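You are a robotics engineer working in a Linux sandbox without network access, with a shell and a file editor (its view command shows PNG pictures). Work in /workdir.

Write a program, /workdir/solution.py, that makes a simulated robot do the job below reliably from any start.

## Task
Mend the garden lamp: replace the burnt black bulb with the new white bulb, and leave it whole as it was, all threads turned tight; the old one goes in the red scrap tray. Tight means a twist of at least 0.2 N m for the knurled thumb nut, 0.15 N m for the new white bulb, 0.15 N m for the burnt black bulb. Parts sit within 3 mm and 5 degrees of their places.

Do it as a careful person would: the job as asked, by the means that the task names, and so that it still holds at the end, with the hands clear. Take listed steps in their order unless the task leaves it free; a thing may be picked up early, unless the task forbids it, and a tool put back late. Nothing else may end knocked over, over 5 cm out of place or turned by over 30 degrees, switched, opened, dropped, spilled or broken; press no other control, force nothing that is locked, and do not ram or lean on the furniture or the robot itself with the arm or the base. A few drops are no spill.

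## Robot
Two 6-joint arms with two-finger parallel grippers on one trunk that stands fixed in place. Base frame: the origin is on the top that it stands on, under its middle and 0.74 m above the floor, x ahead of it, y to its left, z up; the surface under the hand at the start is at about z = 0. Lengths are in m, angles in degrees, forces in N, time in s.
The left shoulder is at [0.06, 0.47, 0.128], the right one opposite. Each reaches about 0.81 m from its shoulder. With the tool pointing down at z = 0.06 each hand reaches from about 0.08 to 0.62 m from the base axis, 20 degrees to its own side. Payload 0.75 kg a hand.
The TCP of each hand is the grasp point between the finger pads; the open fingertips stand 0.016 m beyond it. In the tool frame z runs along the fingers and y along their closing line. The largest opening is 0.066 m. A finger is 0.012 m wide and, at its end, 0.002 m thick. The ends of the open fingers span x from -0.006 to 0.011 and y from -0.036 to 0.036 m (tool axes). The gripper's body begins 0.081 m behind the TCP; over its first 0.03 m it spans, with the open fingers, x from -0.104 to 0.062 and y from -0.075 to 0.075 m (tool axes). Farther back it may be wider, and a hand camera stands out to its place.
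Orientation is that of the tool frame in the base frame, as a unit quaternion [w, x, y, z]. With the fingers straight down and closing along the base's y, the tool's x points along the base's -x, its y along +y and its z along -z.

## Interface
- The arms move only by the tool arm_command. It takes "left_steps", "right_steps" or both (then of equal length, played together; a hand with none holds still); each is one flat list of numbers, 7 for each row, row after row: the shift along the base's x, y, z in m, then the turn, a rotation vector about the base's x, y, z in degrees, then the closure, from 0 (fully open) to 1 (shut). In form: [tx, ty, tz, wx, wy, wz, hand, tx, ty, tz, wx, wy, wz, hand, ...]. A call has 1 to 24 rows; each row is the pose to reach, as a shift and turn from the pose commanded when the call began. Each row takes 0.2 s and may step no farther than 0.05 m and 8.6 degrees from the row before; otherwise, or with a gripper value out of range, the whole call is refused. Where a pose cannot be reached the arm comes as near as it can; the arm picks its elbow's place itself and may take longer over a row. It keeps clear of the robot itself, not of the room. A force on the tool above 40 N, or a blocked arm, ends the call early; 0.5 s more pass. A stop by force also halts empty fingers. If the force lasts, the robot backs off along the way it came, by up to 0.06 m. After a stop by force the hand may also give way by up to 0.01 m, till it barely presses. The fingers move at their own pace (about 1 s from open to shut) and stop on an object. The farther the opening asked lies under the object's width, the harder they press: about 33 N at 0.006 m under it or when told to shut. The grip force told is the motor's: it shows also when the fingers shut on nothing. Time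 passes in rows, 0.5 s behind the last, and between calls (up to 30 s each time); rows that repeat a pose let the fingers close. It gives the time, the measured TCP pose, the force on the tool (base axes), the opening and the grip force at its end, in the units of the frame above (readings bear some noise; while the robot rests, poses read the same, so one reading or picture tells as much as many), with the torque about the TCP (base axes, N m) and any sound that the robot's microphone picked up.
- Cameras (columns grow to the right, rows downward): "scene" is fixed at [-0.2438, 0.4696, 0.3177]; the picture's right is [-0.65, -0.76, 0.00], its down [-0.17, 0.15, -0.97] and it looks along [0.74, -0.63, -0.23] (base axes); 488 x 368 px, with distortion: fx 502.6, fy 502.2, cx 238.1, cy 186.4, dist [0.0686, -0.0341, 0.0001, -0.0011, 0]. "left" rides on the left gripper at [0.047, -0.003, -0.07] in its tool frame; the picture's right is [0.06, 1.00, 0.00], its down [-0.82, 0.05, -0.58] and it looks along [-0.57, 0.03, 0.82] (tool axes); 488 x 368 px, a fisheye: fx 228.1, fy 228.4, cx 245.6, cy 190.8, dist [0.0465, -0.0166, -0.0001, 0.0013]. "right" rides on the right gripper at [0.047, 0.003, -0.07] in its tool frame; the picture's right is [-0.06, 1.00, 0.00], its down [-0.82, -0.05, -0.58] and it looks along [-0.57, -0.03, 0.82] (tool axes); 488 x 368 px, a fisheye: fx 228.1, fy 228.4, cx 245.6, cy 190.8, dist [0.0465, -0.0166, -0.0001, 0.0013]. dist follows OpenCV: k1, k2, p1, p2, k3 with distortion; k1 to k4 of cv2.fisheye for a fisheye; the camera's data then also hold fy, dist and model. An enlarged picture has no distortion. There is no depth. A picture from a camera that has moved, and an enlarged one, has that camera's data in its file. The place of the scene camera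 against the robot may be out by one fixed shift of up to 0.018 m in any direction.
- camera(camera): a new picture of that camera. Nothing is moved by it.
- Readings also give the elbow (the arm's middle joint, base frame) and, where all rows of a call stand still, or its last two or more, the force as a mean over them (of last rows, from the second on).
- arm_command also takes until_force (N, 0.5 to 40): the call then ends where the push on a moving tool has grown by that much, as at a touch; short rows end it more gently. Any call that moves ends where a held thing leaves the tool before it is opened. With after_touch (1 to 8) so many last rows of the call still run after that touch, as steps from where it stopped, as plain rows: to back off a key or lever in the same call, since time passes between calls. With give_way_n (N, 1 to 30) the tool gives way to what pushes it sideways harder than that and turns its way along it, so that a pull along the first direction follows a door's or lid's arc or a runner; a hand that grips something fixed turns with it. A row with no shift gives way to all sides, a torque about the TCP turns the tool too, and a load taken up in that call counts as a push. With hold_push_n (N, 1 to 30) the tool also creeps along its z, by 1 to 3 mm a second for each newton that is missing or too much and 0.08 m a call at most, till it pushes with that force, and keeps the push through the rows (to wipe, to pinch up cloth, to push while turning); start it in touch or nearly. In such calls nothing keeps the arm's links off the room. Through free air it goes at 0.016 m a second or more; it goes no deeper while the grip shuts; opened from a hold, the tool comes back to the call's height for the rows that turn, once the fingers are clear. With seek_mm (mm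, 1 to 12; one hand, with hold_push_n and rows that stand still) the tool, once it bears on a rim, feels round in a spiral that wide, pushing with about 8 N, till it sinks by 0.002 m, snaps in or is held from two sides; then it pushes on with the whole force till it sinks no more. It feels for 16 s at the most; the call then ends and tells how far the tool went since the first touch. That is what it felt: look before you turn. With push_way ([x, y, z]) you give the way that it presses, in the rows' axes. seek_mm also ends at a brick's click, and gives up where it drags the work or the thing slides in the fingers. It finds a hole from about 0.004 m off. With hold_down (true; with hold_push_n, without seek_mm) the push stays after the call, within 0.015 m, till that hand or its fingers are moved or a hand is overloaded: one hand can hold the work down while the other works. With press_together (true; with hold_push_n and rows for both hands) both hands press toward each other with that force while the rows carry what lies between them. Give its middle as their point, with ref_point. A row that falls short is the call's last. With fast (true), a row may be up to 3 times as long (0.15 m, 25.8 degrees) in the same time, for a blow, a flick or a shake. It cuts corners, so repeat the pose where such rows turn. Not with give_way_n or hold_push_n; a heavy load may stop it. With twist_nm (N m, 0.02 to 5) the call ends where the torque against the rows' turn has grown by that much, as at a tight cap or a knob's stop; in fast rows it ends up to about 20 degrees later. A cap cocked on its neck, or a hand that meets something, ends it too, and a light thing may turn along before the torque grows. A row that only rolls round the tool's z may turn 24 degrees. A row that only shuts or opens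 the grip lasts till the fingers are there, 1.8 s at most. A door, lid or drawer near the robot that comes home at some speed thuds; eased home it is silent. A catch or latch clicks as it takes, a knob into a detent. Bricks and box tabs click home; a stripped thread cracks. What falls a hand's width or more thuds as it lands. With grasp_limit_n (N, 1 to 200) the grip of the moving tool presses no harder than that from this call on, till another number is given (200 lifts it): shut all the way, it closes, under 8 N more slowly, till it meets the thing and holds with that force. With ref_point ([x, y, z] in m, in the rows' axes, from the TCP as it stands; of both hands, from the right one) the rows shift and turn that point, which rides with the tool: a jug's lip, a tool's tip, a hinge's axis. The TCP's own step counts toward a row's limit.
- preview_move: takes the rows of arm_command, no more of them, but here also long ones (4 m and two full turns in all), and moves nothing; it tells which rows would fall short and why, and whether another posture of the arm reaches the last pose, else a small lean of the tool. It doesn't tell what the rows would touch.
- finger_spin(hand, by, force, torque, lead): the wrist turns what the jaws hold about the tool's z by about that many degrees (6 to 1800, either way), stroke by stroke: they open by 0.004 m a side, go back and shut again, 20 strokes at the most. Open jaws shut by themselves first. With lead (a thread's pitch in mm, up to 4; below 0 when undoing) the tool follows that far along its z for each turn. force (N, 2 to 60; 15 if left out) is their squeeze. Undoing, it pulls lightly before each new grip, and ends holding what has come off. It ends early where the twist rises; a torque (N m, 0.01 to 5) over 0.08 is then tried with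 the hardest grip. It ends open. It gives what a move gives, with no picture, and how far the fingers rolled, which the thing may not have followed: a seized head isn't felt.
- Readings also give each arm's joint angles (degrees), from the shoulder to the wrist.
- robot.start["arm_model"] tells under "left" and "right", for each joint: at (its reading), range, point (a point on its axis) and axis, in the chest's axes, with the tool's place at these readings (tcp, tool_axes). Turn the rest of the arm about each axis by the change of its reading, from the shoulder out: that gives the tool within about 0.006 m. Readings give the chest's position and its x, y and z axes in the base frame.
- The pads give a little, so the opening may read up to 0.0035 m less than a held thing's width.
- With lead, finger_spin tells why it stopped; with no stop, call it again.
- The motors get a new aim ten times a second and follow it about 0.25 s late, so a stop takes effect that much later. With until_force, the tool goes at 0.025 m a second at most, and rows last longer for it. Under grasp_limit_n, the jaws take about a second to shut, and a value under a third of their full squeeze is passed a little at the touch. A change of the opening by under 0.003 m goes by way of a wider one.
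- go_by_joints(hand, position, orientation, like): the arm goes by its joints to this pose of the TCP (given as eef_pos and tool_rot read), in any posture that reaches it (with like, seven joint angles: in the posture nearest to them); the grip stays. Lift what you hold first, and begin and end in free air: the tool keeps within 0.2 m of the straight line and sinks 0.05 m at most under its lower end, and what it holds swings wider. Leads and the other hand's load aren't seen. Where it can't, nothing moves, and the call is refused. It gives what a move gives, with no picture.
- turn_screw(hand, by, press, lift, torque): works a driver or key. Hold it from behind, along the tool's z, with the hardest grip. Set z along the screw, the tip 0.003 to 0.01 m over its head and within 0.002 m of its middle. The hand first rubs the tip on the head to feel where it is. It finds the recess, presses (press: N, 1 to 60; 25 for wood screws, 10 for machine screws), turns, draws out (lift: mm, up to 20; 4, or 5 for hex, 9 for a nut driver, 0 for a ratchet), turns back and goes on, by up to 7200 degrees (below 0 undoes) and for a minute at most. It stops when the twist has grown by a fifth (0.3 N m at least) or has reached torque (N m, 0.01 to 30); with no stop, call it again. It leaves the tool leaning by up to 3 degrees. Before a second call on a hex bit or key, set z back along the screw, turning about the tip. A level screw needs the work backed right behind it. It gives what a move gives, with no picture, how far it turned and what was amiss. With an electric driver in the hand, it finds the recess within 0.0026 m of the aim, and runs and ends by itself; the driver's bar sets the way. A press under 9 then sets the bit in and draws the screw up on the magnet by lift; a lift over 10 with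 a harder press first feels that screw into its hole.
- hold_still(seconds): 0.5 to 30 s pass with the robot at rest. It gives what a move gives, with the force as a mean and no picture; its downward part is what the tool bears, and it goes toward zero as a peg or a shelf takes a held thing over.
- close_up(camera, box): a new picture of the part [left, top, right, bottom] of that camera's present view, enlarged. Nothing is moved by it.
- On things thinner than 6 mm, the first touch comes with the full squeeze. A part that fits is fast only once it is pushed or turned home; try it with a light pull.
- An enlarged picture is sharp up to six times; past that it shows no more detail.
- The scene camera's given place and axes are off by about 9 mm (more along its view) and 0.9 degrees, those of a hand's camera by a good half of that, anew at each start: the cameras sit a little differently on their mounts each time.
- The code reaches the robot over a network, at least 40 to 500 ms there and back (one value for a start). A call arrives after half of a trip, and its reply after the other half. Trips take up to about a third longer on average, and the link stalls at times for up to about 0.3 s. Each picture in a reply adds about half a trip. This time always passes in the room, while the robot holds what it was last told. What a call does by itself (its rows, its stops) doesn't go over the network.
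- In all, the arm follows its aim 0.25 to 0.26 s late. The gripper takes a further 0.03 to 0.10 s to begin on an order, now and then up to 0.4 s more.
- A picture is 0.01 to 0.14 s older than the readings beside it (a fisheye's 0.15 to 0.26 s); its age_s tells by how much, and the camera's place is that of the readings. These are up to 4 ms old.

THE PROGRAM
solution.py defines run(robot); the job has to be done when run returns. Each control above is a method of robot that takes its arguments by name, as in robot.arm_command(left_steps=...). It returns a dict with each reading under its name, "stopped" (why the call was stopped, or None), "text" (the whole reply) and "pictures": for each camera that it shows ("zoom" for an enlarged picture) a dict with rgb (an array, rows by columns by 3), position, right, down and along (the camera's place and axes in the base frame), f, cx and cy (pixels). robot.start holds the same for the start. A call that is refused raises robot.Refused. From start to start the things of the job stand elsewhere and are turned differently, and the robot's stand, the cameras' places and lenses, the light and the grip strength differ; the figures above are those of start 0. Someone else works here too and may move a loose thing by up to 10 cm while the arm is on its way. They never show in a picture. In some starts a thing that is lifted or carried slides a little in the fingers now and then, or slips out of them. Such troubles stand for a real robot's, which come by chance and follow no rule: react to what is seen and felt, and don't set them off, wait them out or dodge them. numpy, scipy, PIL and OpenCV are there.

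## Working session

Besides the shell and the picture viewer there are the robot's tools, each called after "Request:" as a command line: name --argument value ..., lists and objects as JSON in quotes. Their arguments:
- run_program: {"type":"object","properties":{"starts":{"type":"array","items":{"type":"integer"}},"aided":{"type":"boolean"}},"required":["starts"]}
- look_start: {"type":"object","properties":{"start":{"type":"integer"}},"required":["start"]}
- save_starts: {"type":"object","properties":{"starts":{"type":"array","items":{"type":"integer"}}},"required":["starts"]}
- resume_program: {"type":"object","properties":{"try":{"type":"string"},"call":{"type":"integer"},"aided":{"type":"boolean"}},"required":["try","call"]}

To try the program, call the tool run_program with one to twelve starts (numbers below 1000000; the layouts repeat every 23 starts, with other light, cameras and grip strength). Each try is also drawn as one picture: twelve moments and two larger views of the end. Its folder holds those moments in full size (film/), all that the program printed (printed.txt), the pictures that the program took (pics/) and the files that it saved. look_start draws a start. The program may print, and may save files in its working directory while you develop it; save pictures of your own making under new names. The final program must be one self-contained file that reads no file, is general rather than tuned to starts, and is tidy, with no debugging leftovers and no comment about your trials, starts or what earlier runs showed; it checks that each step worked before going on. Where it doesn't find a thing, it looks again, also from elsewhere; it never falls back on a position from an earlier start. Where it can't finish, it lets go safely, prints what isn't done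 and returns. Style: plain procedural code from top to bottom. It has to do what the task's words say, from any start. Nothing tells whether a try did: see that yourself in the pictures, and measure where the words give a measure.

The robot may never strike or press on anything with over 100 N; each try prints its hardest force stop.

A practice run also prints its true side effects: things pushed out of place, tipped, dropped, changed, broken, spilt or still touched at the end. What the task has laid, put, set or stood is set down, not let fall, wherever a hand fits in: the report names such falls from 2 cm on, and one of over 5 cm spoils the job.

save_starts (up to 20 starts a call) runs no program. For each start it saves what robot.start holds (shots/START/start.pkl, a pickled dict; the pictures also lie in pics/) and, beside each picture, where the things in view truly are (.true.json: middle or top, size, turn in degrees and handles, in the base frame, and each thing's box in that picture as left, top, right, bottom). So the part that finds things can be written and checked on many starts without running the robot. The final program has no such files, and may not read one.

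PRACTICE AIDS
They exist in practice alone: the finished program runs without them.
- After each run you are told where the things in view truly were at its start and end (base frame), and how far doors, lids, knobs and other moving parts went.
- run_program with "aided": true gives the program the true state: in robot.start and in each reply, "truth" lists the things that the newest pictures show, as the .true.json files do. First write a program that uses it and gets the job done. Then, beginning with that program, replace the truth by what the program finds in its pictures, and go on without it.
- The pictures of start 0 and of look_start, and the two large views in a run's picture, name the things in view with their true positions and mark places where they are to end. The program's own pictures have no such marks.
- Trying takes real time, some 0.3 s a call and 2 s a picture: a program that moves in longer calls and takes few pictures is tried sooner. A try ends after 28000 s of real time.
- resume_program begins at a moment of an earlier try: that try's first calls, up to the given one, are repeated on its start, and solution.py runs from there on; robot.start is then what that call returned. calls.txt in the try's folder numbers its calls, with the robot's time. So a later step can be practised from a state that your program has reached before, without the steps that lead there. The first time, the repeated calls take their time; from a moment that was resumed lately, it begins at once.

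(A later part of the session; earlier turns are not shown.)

```bash
cd /workdir && cat src/d_fit.py src/e_kin.py src/f_move.py
```

```text
# ---------------------------------------------------------------- fitting shapes to a picture

def facets(mesh):
    corners = mesh['points'][mesh['quads']]
    normal = np.cross(corners[:, 2] - corners[:, 0], corners[:, 3] - corners[:, 1])
    return corners, normal, np.einsum('ij,ij->i', normal, corners[:, 0]) < 0


def first_hit(mesh, rays):
    """Distance and material of the first opaque facet along each ray from the camera."""
    corners, normal, front = facets(mesh)
    keep = front & (mesh['material'] != GLASS) & (np.linalg.norm(normal, axis=1) > 1e-9)
    corners, normal, material = corners[keep], normal[keep], mesh['material'][keep]
    distance, found = np.full(len(rays), 9.0), np.full(len(rays), MAT)
    inside = np.ones((len(rays), len(corners)), bool)
    for k in range(4):
        inside &= rays.astype(np.float32) @ unit(np.cross(corners[:, k - 1], corners[:, k])).T.astype(np.float32) <= 0
    ray, facet = np.nonzero(inside)
    far = np.einsum('ij,ij->i', normal[facet], corners[facet, 0]) / np.einsum('ij,ij->i', normal[facet], rays[ray])
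    order = np.argsort(-far)
    distance[ray[order]], found[ray[order]] = far[order], material[facet[order]]
    return distance, found


def outline(pic, mesh, T, others, spacing=2.5):
    """Visible outline points of a mesh at the pose T in the camera's frame, among other meshes."""
    seen = moved(T, mesh)
    front = facets(seen)[2]
    edges = mesh['edges']
    edges = edges[(front[edges[:, 2]] != front[edges[:, 3]]) & (mesh['material'][edges[:, 2]] != HIDDEN)]
    a, b = seen['points'][edges[:, 0]], seen['points'][edges[:, 1]]
    length = np.minimum(np.linalg.norm(project(pic, a) - project(pic, b), axis=1), 400)
    total = np.cumsum(length)
    at = np.arange(spacing / 2, total[-1], spacing)
    which = np.searchsorted(total, at)
    t = (1 - (total[which] - at) / length[which])[:, None]
    edges, a, b = edges[which], a[which], b[which]
    P = a + t * (b - a)
    out = unit(np.cross(a, b)) * np.where(front[edges[:, 2]], 1, -1)[:, None]
    far = np.linalg.norm(P, axis=1)
    scene = joined(seen, *others)
    distance, behind = first_hit(scene, unit(unit(P) + out * 0.8 / pic['f']))
    inner, own = first_hit(scene, unit(unit(P) - out * 0.8 / pic['f']))
    material = mesh['material'][edges[:, 2]]
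    uv = project(pic, P)
    h, w = pic['rgb'].shape[:2]
    ok = (distance > far - 0.0012) & (behind != material) & (behind != HIDDEN)
    ok &= np.where(material == GLASS, inner > far - 0.0012, (own == material) & (inner > far - 0.008))
    ok &= (uv[:, 0] > 4) & (uv[:, 0] < w - 5) & (uv[:, 1] > 4) & (uv[:, 1] < h - 5) & (P[:, 2] > 0.55 * far)
    along = unit(project(pic, P + 1e-4 * unit(b - a)) - uv)
    normal = np.column_stack([along[:, 1], -along[:, 0]])
    normal *= np.sign(np.sum(normal * (project(pic, P + 1e-4 * out) - uv), axis=1))[:, None]
    tint = TINT[material] - np.where((material == GLASS)[:, None], 0, TINT[behind])
    return {'P': apply(inv(T), P[ok]), 'uv': uv[ok], 'normal': normal[ok], 'tint': tint[ok],
            'material': material[ok], 'edge': edges[ok, :2], 't': t[ok]}


def edge_strength(pic, line, reach):
    """How strongly the expected colour step shows along each normal, in half-pixel steps."""
    image = pic.setdefault('float', pic['rgb'].astype(np.float32))
    steps = np.arange(-reach - 1.5, reach + 1.6, 0.5)
    normal = line['normal'][:, None]
    uv = line['uv'][:, None] + steps[None, :, None] * normal
    along = normal[..., ::-1] * [1, -1]
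    colour = sum(sample(image, uv + k * along) for k in (-1, 0, 1)) / 3
    value = ndimage.gaussian_filter1d(np.einsum('ijk,ik->ij', colour, line['tint']), 1.0, axis=1)
    return steps[2:-2], value[:, :-4] - value[:, 4:]


def edge_peaks(pic, line, reach):
    """Offsets of the colour steps along each normal, and a weight from 0 to 1 for each."""
    steps, e = edge_strength(pic, line, reach)
    left, mid, right = e[:, :-2], e[:, 1:-1], e[:, 2:]
    peak = (mid > left) & (mid >= right) & (mid > 0)
    offset = steps[1:-1] + 0.25 * (right - left) / np.maximum(2 * mid - left - right, 1e-6) * peak
    weight = peak * mid**2 / (mid**2 + 6.0**2) * mid / (0.5 * mid + 0.5 * mid.max(1, keepdims=True) + 1e-6)
    return offset, weight


def nudged(T, step):
    return T @ pose(step[3:], rot(step[:3]))


def jacobian(pic, T, line):
    base = project(pic, apply(T, line['P']))
    columns = [project(pic, apply(nudged(T, 1e-5 * e), line['P'])) - base for e in np.eye(6)]
    return np.einsum('kij,ij->ik', np.array(columns), line['normal']) / 1e-5


def fit(pic, mesh, T, others, sigma, widths=(6, 3, 1.5, 0.8), prior=None):
    """Pose of a mesh in the camera's frame that lays its outline on the picture's edges.

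    sigma tells how far it may lie from the prior: three turns (degrees) and three shifts (mm) in its own axes.
    Gives the pose, the share of the outline that was found, its number of points and the pose's information."""
    prior = T if prior is None else prior
    stiffness = 1 / np.r_[np.radians(sigma[:3]), np.array(sigma[3:]) / 1000]**2
    for width in widths:
        line = outline(pic, mesh, T, others)
        count = len(line['P'])
        if count < 12:
            return {'T': T, 'share': 0.0, 'count': count}
        offset, weight = edge_peaks(pic, line, 2.5 * width + 2)
        J = jacobian(pic, T, line)
        away = inv(prior) @ T
        away = np.r_[rotvec(away), away[:3, :3].T @ away[:3, 3]]
        step = np.zeros(6)
        for _ in range(8):
            near = weight * np.exp(-0.5 * ((offset - (J @ step)[:, None]) / width)**2)
            total = near.sum(1)
            aim = (near * offset).sum(1) / (total + 1e-9)
            trust = total / (total + 0.25) / (4 * width**2)
            info = J.T @ (J * trust[:, None])
            step = np.linalg.solve(info + np.diag(stiffness), J.T @ (trust * aim) - stiffness * away)
        T = nudged(T, step)
    found = ((weight > 0.3) & (np.abs(offset - (J @ step)[:, None]) < 1.2)).any(1)
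    return {'T': T, 'share': float(found.mean()), 'count': count, 'info': info}


def best_fit(fits):
    return max(fits, key=lambda found: found['share'] * found['count'] / (found['count'] + 10))


def slide(pic, mesh, T, others, reach):
    """Shifts a mesh across the view by up to reach pixels to where its outline matches best. Gives that match and the pose."""
    line = outline(pic, mesh, T, others, 4.0)
    if len(line['P']) < 12:
        return 0.0, T
    centre = apply(T, line['P'].mean(0))
    u = unit(np.cross([0, 1, 0], centre))
    v = unit(np.cross(centre, u))
    grid = np.arange(-reach, reach + 0.1, 2.0) / pic['f']
    turns = np.array([a * u + b * v for a in grid for b in grid])
    P = apply(T, line['P'])
    uv = project(pic, P[None] + np.cross(turns[:, None], P[None]))
    soft = pic.setdefault('soft', cv2.GaussianBlur(pic['rgb'].astype(np.float32), (0, 0), 1.2))
    change = sample(soft, uv - 2 * line['normal']) - sample(soft, uv + 2 * line['normal'])
    score = np.tanh(np.einsum('ijk,jk->ij', change, line['tint']) / 15).mean(1)
    return score.max(), pose(np.cross(turns[np.argmax(score)], centre)) @ T


def colours(pic):
    """For each material the pixels that have its colour, judged against the green of the mat."""
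    r, g, b = np.moveaxis(cv2.GaussianBlur(pic['rgb'].astype(np.float32), (0, 0), 1.0) + 1, -1, 0)
    green = (g > 1.07 * r) & (g > 1.12 * b) & (g > 50)
    red, blue, light = [v / (np.median(v[green]) if green.sum() > 500 else usual)
                        for v, usual in ((r / g, 0.85), (b / g, 0.81), (g, 125))]
    mat = (abs(red - 1) < 0.07) & (abs(blue - 1) < 0.07) & (light > 0.4)
    cast = (blue > 1.18) & (blue > 1.1 * red) & (light > 0.35) & (light < 1.3)
    grey = (red > 1.08) & (red < 1.5) & (blue > 1.05) & ~cast
    return {MAT: mat, CAST: cast, BRASS: (red > 1.35) & (red < 2.1) & (blue < 0.75) & (light > 0.4),
            RED: (red > 1.9) & (blue > 0.85), WHITE: grey & (light > 1.05),
            BLACK: (light < 0.35) | grey & (light < 0.8), GLASS: ~mat & (blue > 1) & (light > 0.8)}


# ---------------------------------------------------------------- the arm's kinematics

def spin(axis, degrees):
    x, y, z = axis
    K = np.array([[0, -z, y], [z, 0, -x], [-y, x, 0]])
    return np.eye(3) + np.sin(np.radians(degrees)) * K + (1 - np.cos(np.radians(degrees))) * K @ K


def chain(arm, q):
    """Tool pose at these joint angles, and its twist (shift, turn) for one degree of each joint."""
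    T, points, axes = pose(arm['chest']), [], []
    for point, axis, angle in zip(arm['point'], arm['axis'], q - arm['at']):
        points.append(apply(T, point))
        axes.append(T[:3, :3] @ axis)
        R = spin(axis, angle)
        T = T @ pose(point - R @ point, R)
    T = T @ arm['tool']
    return T, np.radians(np.vstack([np.cross(axes, T[:3, 3] - points).T, np.transpose(axes)]))


def twist(A, B):
    """Shift and turn, in the base's axes, that lead from pose A to pose B."""
    return np.r_[B[:3, 3] - A[:3, 3], rotvec(B[:3, :3] @ A[:3, :3].T)]


def solve(arm, T, q):
    """Joint angles near q that put the tool at T, or None."""
    q = np.array(q, float)
    for _ in range(30):
        now, J = chain(arm, q)
        error = twist(now, T)
        if norm(error) < 2e-5:
            return q
        step = np.linalg.solve(J.T @ J + 1e-8 * np.eye(len(q)), J.T @ error)
        q += step * min(1, 25 / np.abs(step).max())
    return None


def make_arm(start, hand):
    model = start['arm_model'][hand]
    joints = [i for i, axis in enumerate(model['axis']) if any(axis)]
    axes = Rotation.from_matrix(np.transpose(model['tool_axes'])).as_matrix()
    return {'hand': hand, 'joints': joints, 'chest': np.array(start['chest position']),
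            'point': np.array(model['point'])[joints], 'axis': unit(model['axis'])[joints],
            'at': np.array(model['at'])[joints], 'range': np.array(model['range'])[joints],
            'tool': pose(model['tcp'], axes)}


def read_pose(reply, hand):
    w, x, y, z = reply[hand + '_tool_rot']
    return pose(reply[hand + '_eef_pos'], Rotation.from_quat([x, y, z, w]).as_matrix())


def upright(yaw, lean=0.0):
    """Tool axes: fingers down, the tool's -x at this heading, the fingertips leaning out that way by lean."""
    return rot_z(yaw) @ spin((0, 1, 0), -lean) @ np.diag([-1.0, 1, -1])


def stretch(arm, T):
    """How much farther the wrist could get from the shoulder than it is with the tool at T."""
    shoulder, elbow, wrist = arm['point'][[1, 2, 4]]
    centre = apply(T, apply(inv(arm['tool']), wrist))
    return norm(elbow - shoulder) + norm(wrist - elbow) - norm(centre - shoulder - arm['chest'])


def bearing(arm, p):
    return heading(np.asarray(p) - arm['point'][1])


def joints_for(arm, T):
    """Joint readings, elbow up, at which the tool truly lies at T; None if it is out of reach."""
    if stretch(arm, T) < 0.002:
        return None
    azimuth = bearing(arm, T[:3, 3] - 0.2 * T[:3, 2])
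    roll = wrap(heading(T[:3, 1]) - 90 - azimuth)
    sense = arm['axis'][0, 2]
    q = solve(arm, T, [azimuth * sense, 15, 80, 0, 80, -roll * sense])
    if q is None:
        return None
    q = wrap(q - arm['offset'])
    inside = (q > arm['range'][:, 0] + 2).all() and (q < arm['range'][:, 1] - 2).all()
    return q if inside and q[4] > 15 else None


def raised(T, height):
    return pose((0, 0, height)) @ T


def reachable(arm, T, most=35):
    """The pose T, leaned outward about the TCP as far as it takes to be within reach; None if that is too far."""
    axis = rot_z(bearing(arm, T[:3, 3]))[:, 1]
    for lean in np.arange(0, most + 1, 1.0):
        leaned = pose(T[:3, 3], spin(axis, -lean) @ T[:3, :3])
        if stretch(arm, leaned) > 0.006:
            return leaned if joints_for(arm, leaned) is not None else None
    return None


# ---------------------------------------------------------------- moving

PLAY = np.array([0.1, 0.75, 0.33, 0.15, 0.22, 0.17])     # degrees that each joint lags behind its command
UNLOADED = np.array([True, False, False, True, False, True])     # joints that bear next to no weight
FULL_GAP = 0.066


class Trouble(Exception):
    """A step that could not be done."""


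def tool(arm):
    return chain(arm, arm['q'] + arm['offset'])[0]


def set_reading(arm, T):
    q = solve(arm, T, arm['q'])
    if q is not None:
        arm['q'] = q


def set_aim(arm, T):
    """Notes the pose that the arm is commanded to, and the joint angles for it."""
    q = solve(arm, T, arm['q'])
    arm['aim'], arm['command'] = T, arm['q'].copy() if q is None else q


def take_readings(job, reply):
    for hand, arm in job['arms'].items():
        if hand + '_eef_pos' in reply:
            arm['q'] = np.array(reply[hand + '_joint angles'])[arm['joints']]
            set_reading(arm, read_pose(reply, hand))
            arm.update(gap=reply[hand + '_finger_gap'], squeeze=reply[hand + '_grasp_force'],
                       torque=np.array(reply[hand + '_torque']))


def call(job, name, **arguments):
    """Runs one control of the robot and takes in its readings."""
    reply = getattr(job['robot'], name)(**arguments)
    take_readings(job, reply)
    return reply


def play_rows(job, arm, rows, **options):
    """Plays rows and keeps track of the commanded pose. Tells whether all of them ran."""
    reply = call(job, 'arm_command', **{arm['hand'] + '_steps': [float(v) for row in rows for v in row]}, **options)
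    last, read = np.array(rows[-1], float), chain(arm, arm['q'])[0]
    aim = pose(arm['aim'][:3, 3] + last[:3], rot(np.radians(last[3:6])) @ arm['aim'][:3, :3])
    short = twist(read, aim)
    if reply['stopped'] or norm(short[:3]) > 0.04 or norm(short[3:]) > 0.15:
        set_aim(arm, read)
        arm['slack'] = np.zeros(6)
        return False
    set_aim(arm, aim)
    return True


def jump(job, arm, q):
    """Goes through free air by the joints; after that the commanded pose is known exactly."""
    T, before, like = chain(arm, q)[0], arm['q'].copy(), np.zeros(7)
    like[arm['joints']] = q
    x, y, z, w = Rotation.from_matrix(T[:3, :3]).as_quat()
    call(job, 'go_by_joints', hand=arm['hand'], position=T[:3, 3].tolist(), orientation=[w, x, y, z], like=like.tolist())
    set_aim(arm, T)
    arm['slack'] = np.sign(arm['q'] - before) * PLAY


def follow(job, arm, path, **options):
    """Plays a path of joint angles, leading each joint by its play. Tells whether it ran to the end."""
    for first in range(0, len(path), 21):
        before = anchor = arm['q'].copy()
        lead = np.where(UNLOADED, np.clip(arm['command'] - before, -2.5 * PLAY, 2.5 * PLAY), arm['slack'])
        sag, last, rows = arm['command'] - before - lead, arm['aim'], []
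        for q in path[first:first + 21]:
            way, moving = np.sign(q - anchor), np.abs(q - anchor) > 0.03
            lead, anchor = np.where(moving, way * np.maximum(PLAY, way * lead), lead), np.where(moving, q, anchor)
            aim = chain(arm, q + lead + sag)[0]
            step = twist(last, aim)
            parts = int(max(norm(step[:3]) / 0.049, norm(step[3:]) / np.radians(8.5))) + 1
            for k in range(1, parts + 1):
                row = twist(arm['aim'], pose(last[:3, 3] + step[:3] * k / parts, rot(step[3:] * k / parts) @ last[:3, :3]))
                rows.append([*row[:3], *np.degrees(row[3:]), arm['closure']])
            last = aim
        if not play_rows(job, arm, rows[:24], **options):
            return False
        job['log'](arm, before, q)
        went = (arm['q'] - before) * np.sign(lead) > 0.08
        arm['slack'] = np.where(went, np.sign(lead) * PLAY, np.clip(q + lead - arm['q'], -2 * PLAY, 2 * PLAY))
    return True


def straight_way(arm, A, B, pace):
    """Tool poses, one a row, on the straight line from A to B, each with joint angles near those for it."""
    start, goal = (arm['q'] if A is None else joints_for(arm, A)), joints_for(arm, B)
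    if start is None or goal is None:
        raise Trouble('a pose is out of the reach of the %s arm' % arm['hand'])
    A = tool(arm) if A is None else A
    turn = max(abs(goal[5] - start[5]), np.degrees(norm(twist(A, B)[3:])))
    count = int(1.25 * max(norm(B[:3, 3] - A[:3, 3]) / pace, turn / 7.5)) + 1
    for s in np.arange(1, count + 1) / count:
        s -= 0.25 * np.sin(2 * np.pi * s) / (2 * np.pi)
        q = start + s * (goal - start) + arm['offset']
        yield pose(A[:3, 3] + s * (B[:3, 3] - A[:3, 3]), chain(arm, q)[0][:3, :3]), q


def move(job, arm, T, pace=0.03):
    """Takes the tool along a straight line to the true pose T."""
    path = []
    for between, near in straight_way(arm, None, T, pace):
        q = solve(arm, between, near) if stretch(arm, between) > 0.002 else None
        path.append((near if q is None else q) - arm['offset'])
    if not follow(job, arm, path):
        raise Trouble('the %s arm was stopped on its way' % arm['hand'])


def lower(job, arm, T, point, stride=0.003, across=None, steer=True):
    """Sinks step by step until a point that rides with the tool is as low as the pose T would put it.

    The joints that carry the arm never turn back on the way, which keeps them from sticking and jumping.
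    With across, it goes on trimming until the point is that near its place. False if the way is blocked."""
    behind, trims, point = 0.0, 0, np.array(point, float)
    weight = 1 / np.array([0.0003, 0.0003, 0.0006, np.radians(1.2), np.radians(1.2), np.radians(0.4)])
    while True:
        here, J = chain(arm, arm['q'] + arm['offset'])
        J[:3] += np.cross(J[3:].T, here[:3, :3] @ point).T
        error = np.r_[apply(T, point) - apply(here, point), twist(here, T)[3:]]
        job['trace'](arm, error)
        if error[2] > -0.0007:
            trims += 1
            if across is None or norm(error[:2]) < across or trims > 5 or error[2] > 0.0015:
                return True
        error[2] = -np.clip(-error[2], 0, max(stride, -0.4 * error[2] if steer else 0))
        if not steer:
            error[[0, 1, 3, 4, 5]] = 0
        down = np.linalg.lstsq(J, [0, 0, -0.001, 0, 0, 0], rcond=None)[0]
        way = np.where(UNLOADED, 0, np.sign(np.where(np.abs(down) > 0.02, down, arm['slack'])))
        A = np.vstack([J * weight[:, None], np.diag([1, 0.3, 0.3, 1, 0.3, 0.3])])
        step = lsq_linear(A, np.r_[error * weight, np.zeros(6)], (np.where(way > 0, 0, -9.0), np.where(way < 0, 0, 9.0))).x
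        step[UNLOADED & (np.abs(step) < [0.035, 0, 0, 0.3, 0, 0.3])] = 0
        count = 2 + int(-error[2] / 0.004)
        if not follow(job, arm, [arm['q'] + step * k / count for k in range(1, count + 1)]):
            return False
        sunk = apply(here, point)[2] - apply(tool(arm), point)[2]
        behind = max(0.0, 0.8 * behind - (J @ step)[2] - sunk)
        if behind > 0.0027 - 0.12 * error[2]:
            return False


def closure_for(gap):
    return float(np.clip(1 - gap / FULL_GAP, 0, 1))


def roll_rows(arm, plan):
    """Rows that only roll the wrist and work the grip, from pairs of the last joint's angle and a closure."""
    rows, now = [], arm['command'][5]
    for angle, closure in plan:
        parts = int(abs(angle - now) / 23.8) + 1
        for k in range(1, parts + 1):
            rows.append([0, 0, 0, *(arm['aim'][:3, 2] * (now + (angle - now) * k / parts - arm['command'][5])), closure])
        now, arm['closure'] = angle, closure
    return rows


def set_gap(job, arm, gap):
    """Asks the fingers for this opening; on a wider thing they press the harder the narrower it is."""
    if abs(closure_for(gap) - arm['closure']) > 0.001:
        play_rows(job, arm, roll_rows(arm, [(arm['command'][5], closure_for(gap))]))
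```

```bash
cd /workdir && cat src/g_look.py src/h_way.py src/i_find.py
```

```text
# ---------------------------------------------------------------- calibrating and looking

# The estimate holds, for each arm, six joint offsets (degrees) and its camera's turn (degrees) and shift (mm),
# and then the lamp's x, y (mm) and heading (degrees).
SLOT = {'left': 0, 'right': 12}
SPREAD = np.array(([2.0, 1.5, 1.5, 4.0, 3.0, 3.0] + [0.4] * 3 + [4.0] * 3) * 2 + [100.0, 100.0, 30.0])
DRIFT = np.array(([0.02] * 6 + [0.0] * 6) * 2 + [0.1, 0.1, 0.1])


def mount_of(arm, x):
    v = x[SLOT[arm['hand']] + 6:][:6]
    return pose(v[3:] / 1000, rot(np.radians(v[:3]))) @ arm['nominal']


def camera_of(arm, x):
    return chain(arm, arm['q'] + x[SLOT[arm['hand']]:][:6])[0] @ mount_of(arm, x)


def lamp_of(x):
    return pose((x[24] / 1000, x[25] / 1000, 0), rot_z(x[26]))


def correct(job, predict, found, floor):
    """Takes a fitted pose into the estimate; predict gives that pose for an estimate."""
    def residual(x):
        D = inv(found['T']) @ predict(x)
        return np.r_[rotvec(D), D[:3, 3]]
    x0, P = job['x'], job['P'] + np.diag(DRIFT**2)
    noise = 2 * np.linalg.inv(found['info'] + np.eye(6)) + np.diag(np.repeat([np.radians(floor[0]), floor[1]], 3)**2)
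    x = x0
    for _ in range(2):
        r = residual(x)
        H = np.column_stack([residual(x + 1e-3 * e) - r for e in np.eye(len(x))]) / 1e-3
        K = P @ H.T @ np.linalg.inv(H @ P @ H.T + noise)
        x = x0 - K @ (r + H @ (x0 - x))
    P = P - K @ H @ P
    job['x'], job['P'] = x, (P + P.T) / 2
    for hand, arm in job['arms'].items():
        arm['offset'], arm['mount'] = x[SLOT[hand]:][:6], mount_of(arm, x)


def loosen_lamp(job, T, mm, degrees):
    """Starts the lamp's part of the estimate afresh at the pose T."""
    job['x'][24:] = 1000 * T[0, 3], 1000 * T[1, 3], heading(T[:3, 0])
    job['P'][24:], job['P'][:, 24:] = 0, 0
    job['P'][24:, 24:] = np.diag([mm**2, mm**2, degrees**2])


def snap(job, arm):
    """A picture of the hand's camera; the arm's joints are brought up to its moment."""
    pic = dict(call(job, 'camera', camera=arm['hand'])['pictures'][arm['hand']])
    set_reading(arm, camera_pose(pic) @ inv(arm['nominal']))
    return pic


def eye(arm):
    return tool(arm) @ arm['mount']


def place_of(job, name):
    """Pose of a part in the base frame, wherever it is now."""
    holder, T = job['parts'][name]
    return T if holder == 'table' else job['lamp'] @ T if holder == 'lamp' else tool(job['arms'][holder]) @ T


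def held_by(job, arm):
    return next((name for name, (holder, _) in job['parts'].items() if holder == arm['hand']), None)


def standing(T):
    return pose(T[:3, 3], rot_z(heading(T[:3, 0])))


def shape_of(job, name):
    """Shape of a part as it shows now: under the guard, the glass only veils what is behind it."""
    if name == 'glass' and {'glass', 'guard'} <= set(job['seated']):
        return recoloured(lathe([(27.5, 0)] + dome(27.5, 59.5), GLASS, 24), MAT)
    return PARTS[name]['shape']


def around(job, arm, leave_out):
    """The fingers and everything known but these parts, in the frame of the hand's camera."""
    view = inv(eye(arm))
    return [moved(inv(arm['mount']), finger_shape(arm['gap']))] + [
        moved(view @ place_of(job, name), shape_of(job, name)) for name in job['parts'] if name not in leave_out]


def see_fingers(job, arm, pic):
    """Finds how the camera sits on the hand from the outline of the fingers."""
    fingers, T = finger_shape(arm['gap']), inv(arm['mount'])
    found = best_fit(fit(pic, fingers, T @ pose((0, 0, dz)), [], [0.3] * 3 + [5] * 3, (12, 8, 5, 3, 1.5, 0.8), T)
                     for dz in (0, -0.006, 0.006))
    if found['share'] > 0.6:
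        correct(job, lambda x: inv(mount_of(arm, x)), found, (0.05, 0.0001))
    return found['share'] > 0.6


def lamp_shape(job):
    """The body with the parts that are known to sit in their seats."""
    return joined(*[moved(job['parts'][name][1], shape_of(job, name)) for name in job['seated']])


def see_lamp(job, arm, pic, reach=0):
    """Fits the lamp near its known place and corrects the estimate. Tells whether it was there."""
    shape, others = lamp_shape(job), around(job, arm, job['seated'])
    T = inv(eye(arm)) @ lamp_of(job['x'])
    found = fit(pic, shape, T, others, [1, 1, 4, 5, 5, 2], (4, 2, 1.2, 0.8))
    if found['share'] < 0.75 or reach:
        loose = [8] * 3 + [25] * 3 if reach else [1, 1, 8, 12, 12, 3]
        T = slide(pic, shape, T, others, reach or 24)[1]
        found = best_fit([found, fit(pic, shape, T, others, loose, (6, 4, 3, 1.5, 0.8, 0.8))])
    job['note']('lamp', arm, pic, shape, found, others)
    if found['share'] < 0.6 or found['count'] < 80:
        return False
    shift = inv(lamp_of(job['x'])) @ eye(arm) @ found['T']
    if not reach and (norm(shift[:2, 3]) > 0.002 or abs(heading(shift[:3, 0])) > 0.8):
        loosen_lamp(job, eye(arm) @ found['T'], 5, 3)
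    correct(job, lambda x: inv(camera_of(arm, x)) @ lamp_of(x), found, (0.15, 0.0004))
    seen, level = eye(arm) @ found['T'], lamp_of(job['x'])
    near = np.clip(apply(inv(level), tool(arm)[:3, 3]), (-0.066, 0, 0.03), (0.066, 0, 0.045))
    job['lamp'] = pose(apply(seen, near) - apply(level, near)) @ level
    return True


def see_part(job, arm, pic, name):
    """Fits a loose or held part near its known place and notes where it is. Tells whether it was there."""
    part, holder = PARTS[name], job['parts'][name][0]
    shape, others = part['shape'], around(job, arm, [name])
    T, turn = inv(eye(arm)) @ place_of(job, name), 4 if part['period'] else 0.01
    found = fit(pic, shape, T, others, [0.3, 0.3, turn, 3, 3, 3], (4, 2, 1.2, 0.8))
    if found['share'] < 0.75 and holder != arm['hand']:
        found = best_fit([found, fit(pic, shape, slide(pic, shape, T, others, 24)[1], others, [0.3, 0.3, turn, 5, 5, 4])])
    if holder != 'table':
        starts = [found['T']]
        if found['share'] < 0.7 and holder == arm['hand']:
            pivot = inv(arm['mount']) @ pose(part['pad'])
            starts += [pivot @ pose((0, 0, dz), spin((0, 1, 0), a)) @ inv(pivot) @ T for a in (-22, -10, 0, 10, 22) for dz in (0, 0.006)]
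        tilted = best_fit(fit(pic, shape, S, others, [5, 5, turn, 4, 4, 4], (4, 2, 1.2, 0.8)) for S in starts)
        if tilted['share'] > found['share'] + (-0.01 if part['period'] else 0.06):
            found = tilted
    job['note'](name, arm, pic, shape, found, others)
    if found['share'] < 0.55 or found['count'] < 25:
        return False
    T = eye(arm) @ found['T']
    job['parts'][name] = holder, standing(T) if holder == 'table' else inv(job['lamp'] if holder == 'lamp' else tool(arm)) @ T
    return True


def see(job, arm, name):
    """Takes a picture and checks a part at its known place."""
    pic = snap(job, arm)
    if job['parts'][name][0] == 'lamp' and not see_lamp(job, arm, pic):
        return False
    return name in job['seated'] or see_part(job, arm, pic, name)


# ---------------------------------------------------------------- free room and ways through it

CELL = 0.01
CELLS = np.stack(np.meshgrid(np.arange(0, 0.7, CELL), np.arange(-0.6, 0.6, CELL), [0.0], indexing='ij'), -1)[:, :, 0]
HIGH = 0.16     # a height of the TCP at which the fingers pass over every part


def cell_of(points):
    index = np.round((np.asarray(points)[..., :2] - CELLS[0, 0, :2]) / CELL).astype(int)
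    return tuple(np.moveaxis(np.clip(index, 0, np.array(CELLS.shape[:2]) - 1), -1, 0))


def chart(job, arm, pic):
    """Notes where the picture shows bare mat, and where paper: a leaflet that stands and leans back."""
    masks, P = colours(pic), apply(inv(eye(arm)), CELLS)
    uv, far = project(pic, P), np.linalg.norm(P, axis=-1)
    h, w = pic['rgb'].shape[:2]
    seen = (uv[..., 0] > 3) & (uv[..., 0] < w - 4) & (uv[..., 1] > 3) & (uv[..., 1] < h - 4) & (P[..., 2] > 0.5 * far) & (far < 0.5)
    mat, white = (sample(masks[m].astype(np.float32), uv) > 0.9 for m in (MAT, WHITE))
    dark = sample(ndimage.maximum_filter(masks[BLACK], 5).astype(np.float32), uv) > 0
    doubt = seen & ~mat & ~dark
    known = joined(*[recoloured(mesh, BLACK) for mesh in around(job, arm, [])])
    doubt[doubt] = first_hit(known, unit(P[doubt]))[0] > 1
    job['free'] = job['free'] & ~doubt | seen & mat
    job['mat'] |= seen & mat
    job['paper'] |= doubt & white
    labels, count = ndimage.label(job['paper'] & ~job['mat'], np.ones((3, 3)))
    sheets = np.isin(labels, 1 + np.flatnonzero(np.bincount(labels.ravel(), minlength=count + 1)[1:] > 45))
    behind = np.cumsum(np.cumsum(sheets, axis=0) > 0, axis=0) * CELL
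    job['hill'] = ndimage.maximum_filter(np.minimum(1.55 * behind, 0.27), 3)


def hand_points(gap):
    """Points on the outside of the hand, in the tool's frame."""
    g = 500 * gap
    fingers = [(x, side * (g + y), z) for side in (-1, 1) for x, y, z in
               [(3, 2, 16), (-11, 13, -10), (13, 13, -10), (-21, 23, -34), (18, 23, -34), (-22, 32, -58), (22, 32, -58)]]
    body = [(x, y, z) for x in (-104, -63, -21, 21, 62) for y in (-75, -37, 0, 37, 75) for z in (-81, -111) if x > -100 or abs(y) < 40]
    camera = [(x, y, -62) for x in (32, 62) for y in (-15, 15)]
    back = [(-125, -25, -120), (-125, 25, -120)] + [(x, y, -200) for x in (-45, 45) for y in (-45, 45)]
    return np.array(fingers + body + camera + back) / 1000


def discs_of(job, leave_out):
    """Upright cylinders (x, y, radius, top) round the camera pole and the parts that stand on the table or the lamp."""
    discs = [(0.0, 0.0, 0.03, 2.0), (0.0, 0.0, 0.055, 0.12)]
    for name, (holder, _) in job['parts'].items():
        if holder in ('table', 'lamp') and name not in leave_out:
            T = place_of(job, name)
            discs += [(*apply(T, (x, 0, 0))[:2], radius, T[2, 3] + top) for x, radius, top in PARTS[name]['discs']]
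    return np.array(discs)


def clearance(job, points, discs):
    """The least distance of these points from the cylinders and from the leaflet."""
    beside = np.linalg.norm(points[:, None, :2] - discs[:, :2], axis=-1) - discs[:, 2]
    hill = job['hill'][cell_of(points)]
    return min(np.maximum(beside, points[:, None, 2] - discs[:, 3]).min(), np.where(hill > 0, 0.6 * (points[:, 2] - hill), 1).min())


def at_height(T, z):
    return raised(T, z - T[2, 3])


def travel(job, arm, T):
    """Goes up, across and down to the pose T: an empty hand over everything, a loaded one no higher than it has to."""
    here, name, points, discs = tool(arm), held_by(job, arm), hand_points(arm['gap']), discs_of(job, [])
    if name:
        points = np.vstack([points, apply(job['parts'][name][1], PARTS[name]['shape']['points'][::5])])
    near = norm(T[:2, 3] - here[:2, 3]) < 0.012 and norm(twist(here, T)[3:]) < 0.2
    lowest = max(here[2, 3], T[2, 3], 0 if name or near else HIGH)
    middle = pose((0.27, (here[1, 3] + T[1, 3]) / 2, 0))
    for height in np.arange(lowest, lowest + 0.16, 0.012):
        for turns in ([], [middle @ pose(R=here[:3, :3]), middle @ pose(R=T[:3, :3])]):
            way = [reachable(arm, at_height(P, height)) for P in [here, *turns, T]]
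            if any(P is None for P in way):
                continue
            swept = np.vstack([apply(P, points) for A, B in zip(way, way[1:]) for P, _ in straight_way(arm, A, B, 0.025)])
            if near or swept[:, 2].min() > 0.038 and clearance(job, swept, discs) > (0.01 if height < HIGH else 0.004):
                for P in way + [T]:
                    if P is T and norm(twist(way[-1], T)) > 1e-4 or P is way[-1] or norm(twist(tool(arm), P)[:3]) > 0.006:
                        move(job, arm, P, 0.022 if name else 0.035)
                return
    raise Trouble('the %s arm finds no clear way' % arm['hand'])


def standby(arm):
    return pose((0.27, 0.44 if arm['hand'] == 'left' else -0.44, 0.22), upright(0))


def park(job, arm):
    if norm(twist(tool(arm), standby(arm))[:3]) > 0.04:
        travel(job, arm, standby(arm))


def use(job, arm):
    """Makes room for this arm."""
    for other in job['arms'].values():
        if other is not arm:
            park(job, other)


# ---------------------------------------------------------------- finding things

TOUR = [('right', 0.22, -0.30), ('right', 0.36, -0.22), ('right', 0.20, -0.08), ('right', 0.38, -0.05),
        ('left', 0.20, 0.05), ('left', 0.38, 0.03), ('left', 0.42, 0.18), ('left', 0.22, 0.22)]


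def likely_spots(job, arm, pic, name, others):
    """Places on the table where the picture shows the part's colour with mat round it, the likeliest first."""
    part, masks, camera = PARTS[name], colours(pic), eye(arm)
    blur = 0.3 * part['size'] * pic['f'] / (camera[2, 3] - part['middle'])
    score = (cv2.GaussianBlur(masks[part['colour']].astype(np.float32), (0, 0), blur)
             * cv2.GaussianBlur(masks[MAT].astype(np.float32), (0, 0), 2.2 * blur))
    v, u = np.nonzero((score == ndimage.maximum_filter(score, int(2 * blur) + 1)) & (score > 0.06))
    rays = sight(pic, np.column_stack([u, v])[np.argsort(-score[v, u])]).reshape(-1, 3)
    rays = rays[first_hit(joined(*others), rays)[0] > 1] @ camera[:3, :3].T
    spots = [camera[:3, 3] + ray * (part['middle'] - camera[2, 3]) / ray[2] for ray in rays if ray[2] < -0.45]
    return [(x, y, 0) for x, y, _ in spots if 0.03 < x < 0.63 and abs(y) < 0.58][:4]


def search(job, arm, pic, name):
    """Looks for a thing anywhere on the table in this picture and notes its place. Tells whether it is there."""
    part, lamp = PARTS[name], name == 'body'
    shape = lamp_shape(job) if lamp else part['shape']
    others = around(job, arm, [n for n, (holder, _) in job['parts'].items() if n == name or lamp and holder == 'lamp'])
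    yaw = heading(place_of(job, name)[:3, 0]) if name in job['parts'] else 0.0
    yaws = yaw + (np.arange(-90, 90, 15) if part['period'] else np.zeros(1))
    sigma = [5, 5, 10, 25, 25, 20] if lamp else [1, 1, 10 if part['period'] else 0.01, 10, 10, 8]
    for spot in likely_spots(job, arm, pic, name, others):
        reach = 6 + 0.3 * part['size'] * pic['f'] / eye(arm)[2, 3]
        tries = sorted((slide(pic, shape, inv(eye(arm)) @ pose(spot, rot_z(a)), others, reach) for a in yaws), key=lambda t: -t[0])
        found = best_fit(fit(pic, shape, T, others, sigma, (6, 4, 3, 1.5, 0.8, 0.8)) for _, T in tries[:2])
        T = eye(arm) @ found['T']
        job['note']('search ' + name, arm, pic, shape, found, others)
        whole = len(outline(pic, shape, found['T'], [])['P'])
        if found['share'] > 0.68 and found['count'] > max(25, 0.6 * whole) and abs(T[2, 3]) < (0.04 if lamp else 0.015):
            if lamp:
                job['lamp'] = pose((*T[:2, 3], 0), standing(T)[:3, :3])
                loosen_lamp(job, T, 25, 8)
            else:
                job['parts'][name] = 'table', standing(T)
            return True
    return False


def view_from(job, arm, spot, height, turn=0.0, back=0.0):
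    """A picture from over this spot, or from as near to it as the arm gets; None if it gets nowhere near."""
    azimuth, discs = bearing(arm, spot), discs_of(job, [])
    for short in np.arange(back, back + 0.2, 0.03):
        T = reachable(arm, pose(np.r_[spot[:2], height] - short * rot_z(azimuth)[:, 0], upright(azimuth + turn)), 25)
        if T is not None and clearance(job, apply(T, hand_points(arm['gap'])), discs) > 0.02:
            use(job, arm)
            travel(job, arm, T)
            return snap(job, arm)
    return None


def find(job, name):
    """Searches the table for a thing, first round its last known place."""
    busy = [arm for arm in job['arms'].values() if held_by(job, arm)]
    views = [(job['arms'][hand], np.array([x, y, 0]), 0.24, turn) for turn in (0, 50) for hand, x, y in TOUR]
    if name in job['parts']:
        last = place_of(job, name)[:3, 3]
        arm = min(busy or job['arms'].values(), key=lambda a: norm(tool(a)[:3, 3] - last))
        views.sort(key=lambda v: norm(v[1] - last) + 0.1 * (v[0] is not arm) + 0.3 * bool(v[3]))
        views = [(arm, last, 0.2, turn) for turn in (0, 80, -80)] + views
    for arm, spot, height, turn in views:
        pic = view_from(job, arm, spot, height, turn) if not busy or arm is busy[0] else None
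        if pic is not None and search(job, arm, pic, name) and (name != 'body' or see_lamp(job, arm, pic, 10)):
            return
    raise Trouble('the %s is not to be found' % name)


def calibrate(job, arm):
    """Looks at the lamp from several sides, which tells how far the arm's joints are off their readings."""
    good = 0
    for turn, back, height in [(0, 0.05, 0.21), (70, 0.02, HIGH), (-70, 0.02, HIGH), (0, 0.13, HIGH), (35, 0, 0.2), (-35, 0.08, 0.2)]:
        pic = view_from(job, arm, job['lamp'][:3, 3], height, turn, back)
        if pic is not None and (see_lamp(job, arm, pic, 10 if good else 44) or search(job, arm, pic, 'body') and see_lamp(job, arm, pic, 10)):
            good += 1
            if good > 2:
                chart(job, arm, pic)
            if good == 4:
                return
    if good < 2:
        raise Trouble('the %s hand gets no good view of the lamp' % arm['hand'])


def survey(job):
    """Finds the lamp, the tray and the new bulb, calibrates both arms and charts the table."""
    arms, pictures = job['arms'], job['robot'].start['pictures']
    sure = {hand: see_fingers(job, arm, dict(pictures[hand])) for hand, arm in arms.items()}
    seen = any(search(job, arm, dict(pictures[hand]), 'body') for hand, arm in arms.items())
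    for hand, arm in arms.items():
        jump(job, arm, joints_for(arm, raised(standby(arm), 0.02)))
        if not sure[hand]:
            see_fingers(job, arm, snap(job, arm))
    if not seen:
        find(job, 'body')
    for hand in ('left', 'right'):
        calibrate(job, arms[hand])
        for spot in [np.array([x, y, 0]) for side, x, y in TOUR if side == hand]:
            pic = view_from(job, arms[hand], spot, 0.24)
            if pic is not None:
                for name in ('tray', 'new bulb'):
                    if name not in job['parts']:
                        search(job, arms[hand], pic, name)
                chart(job, arms[hand], pic)
    for name in ('tray', 'new bulb'):
        if name not in job['parts']:
            find(job, name)
```

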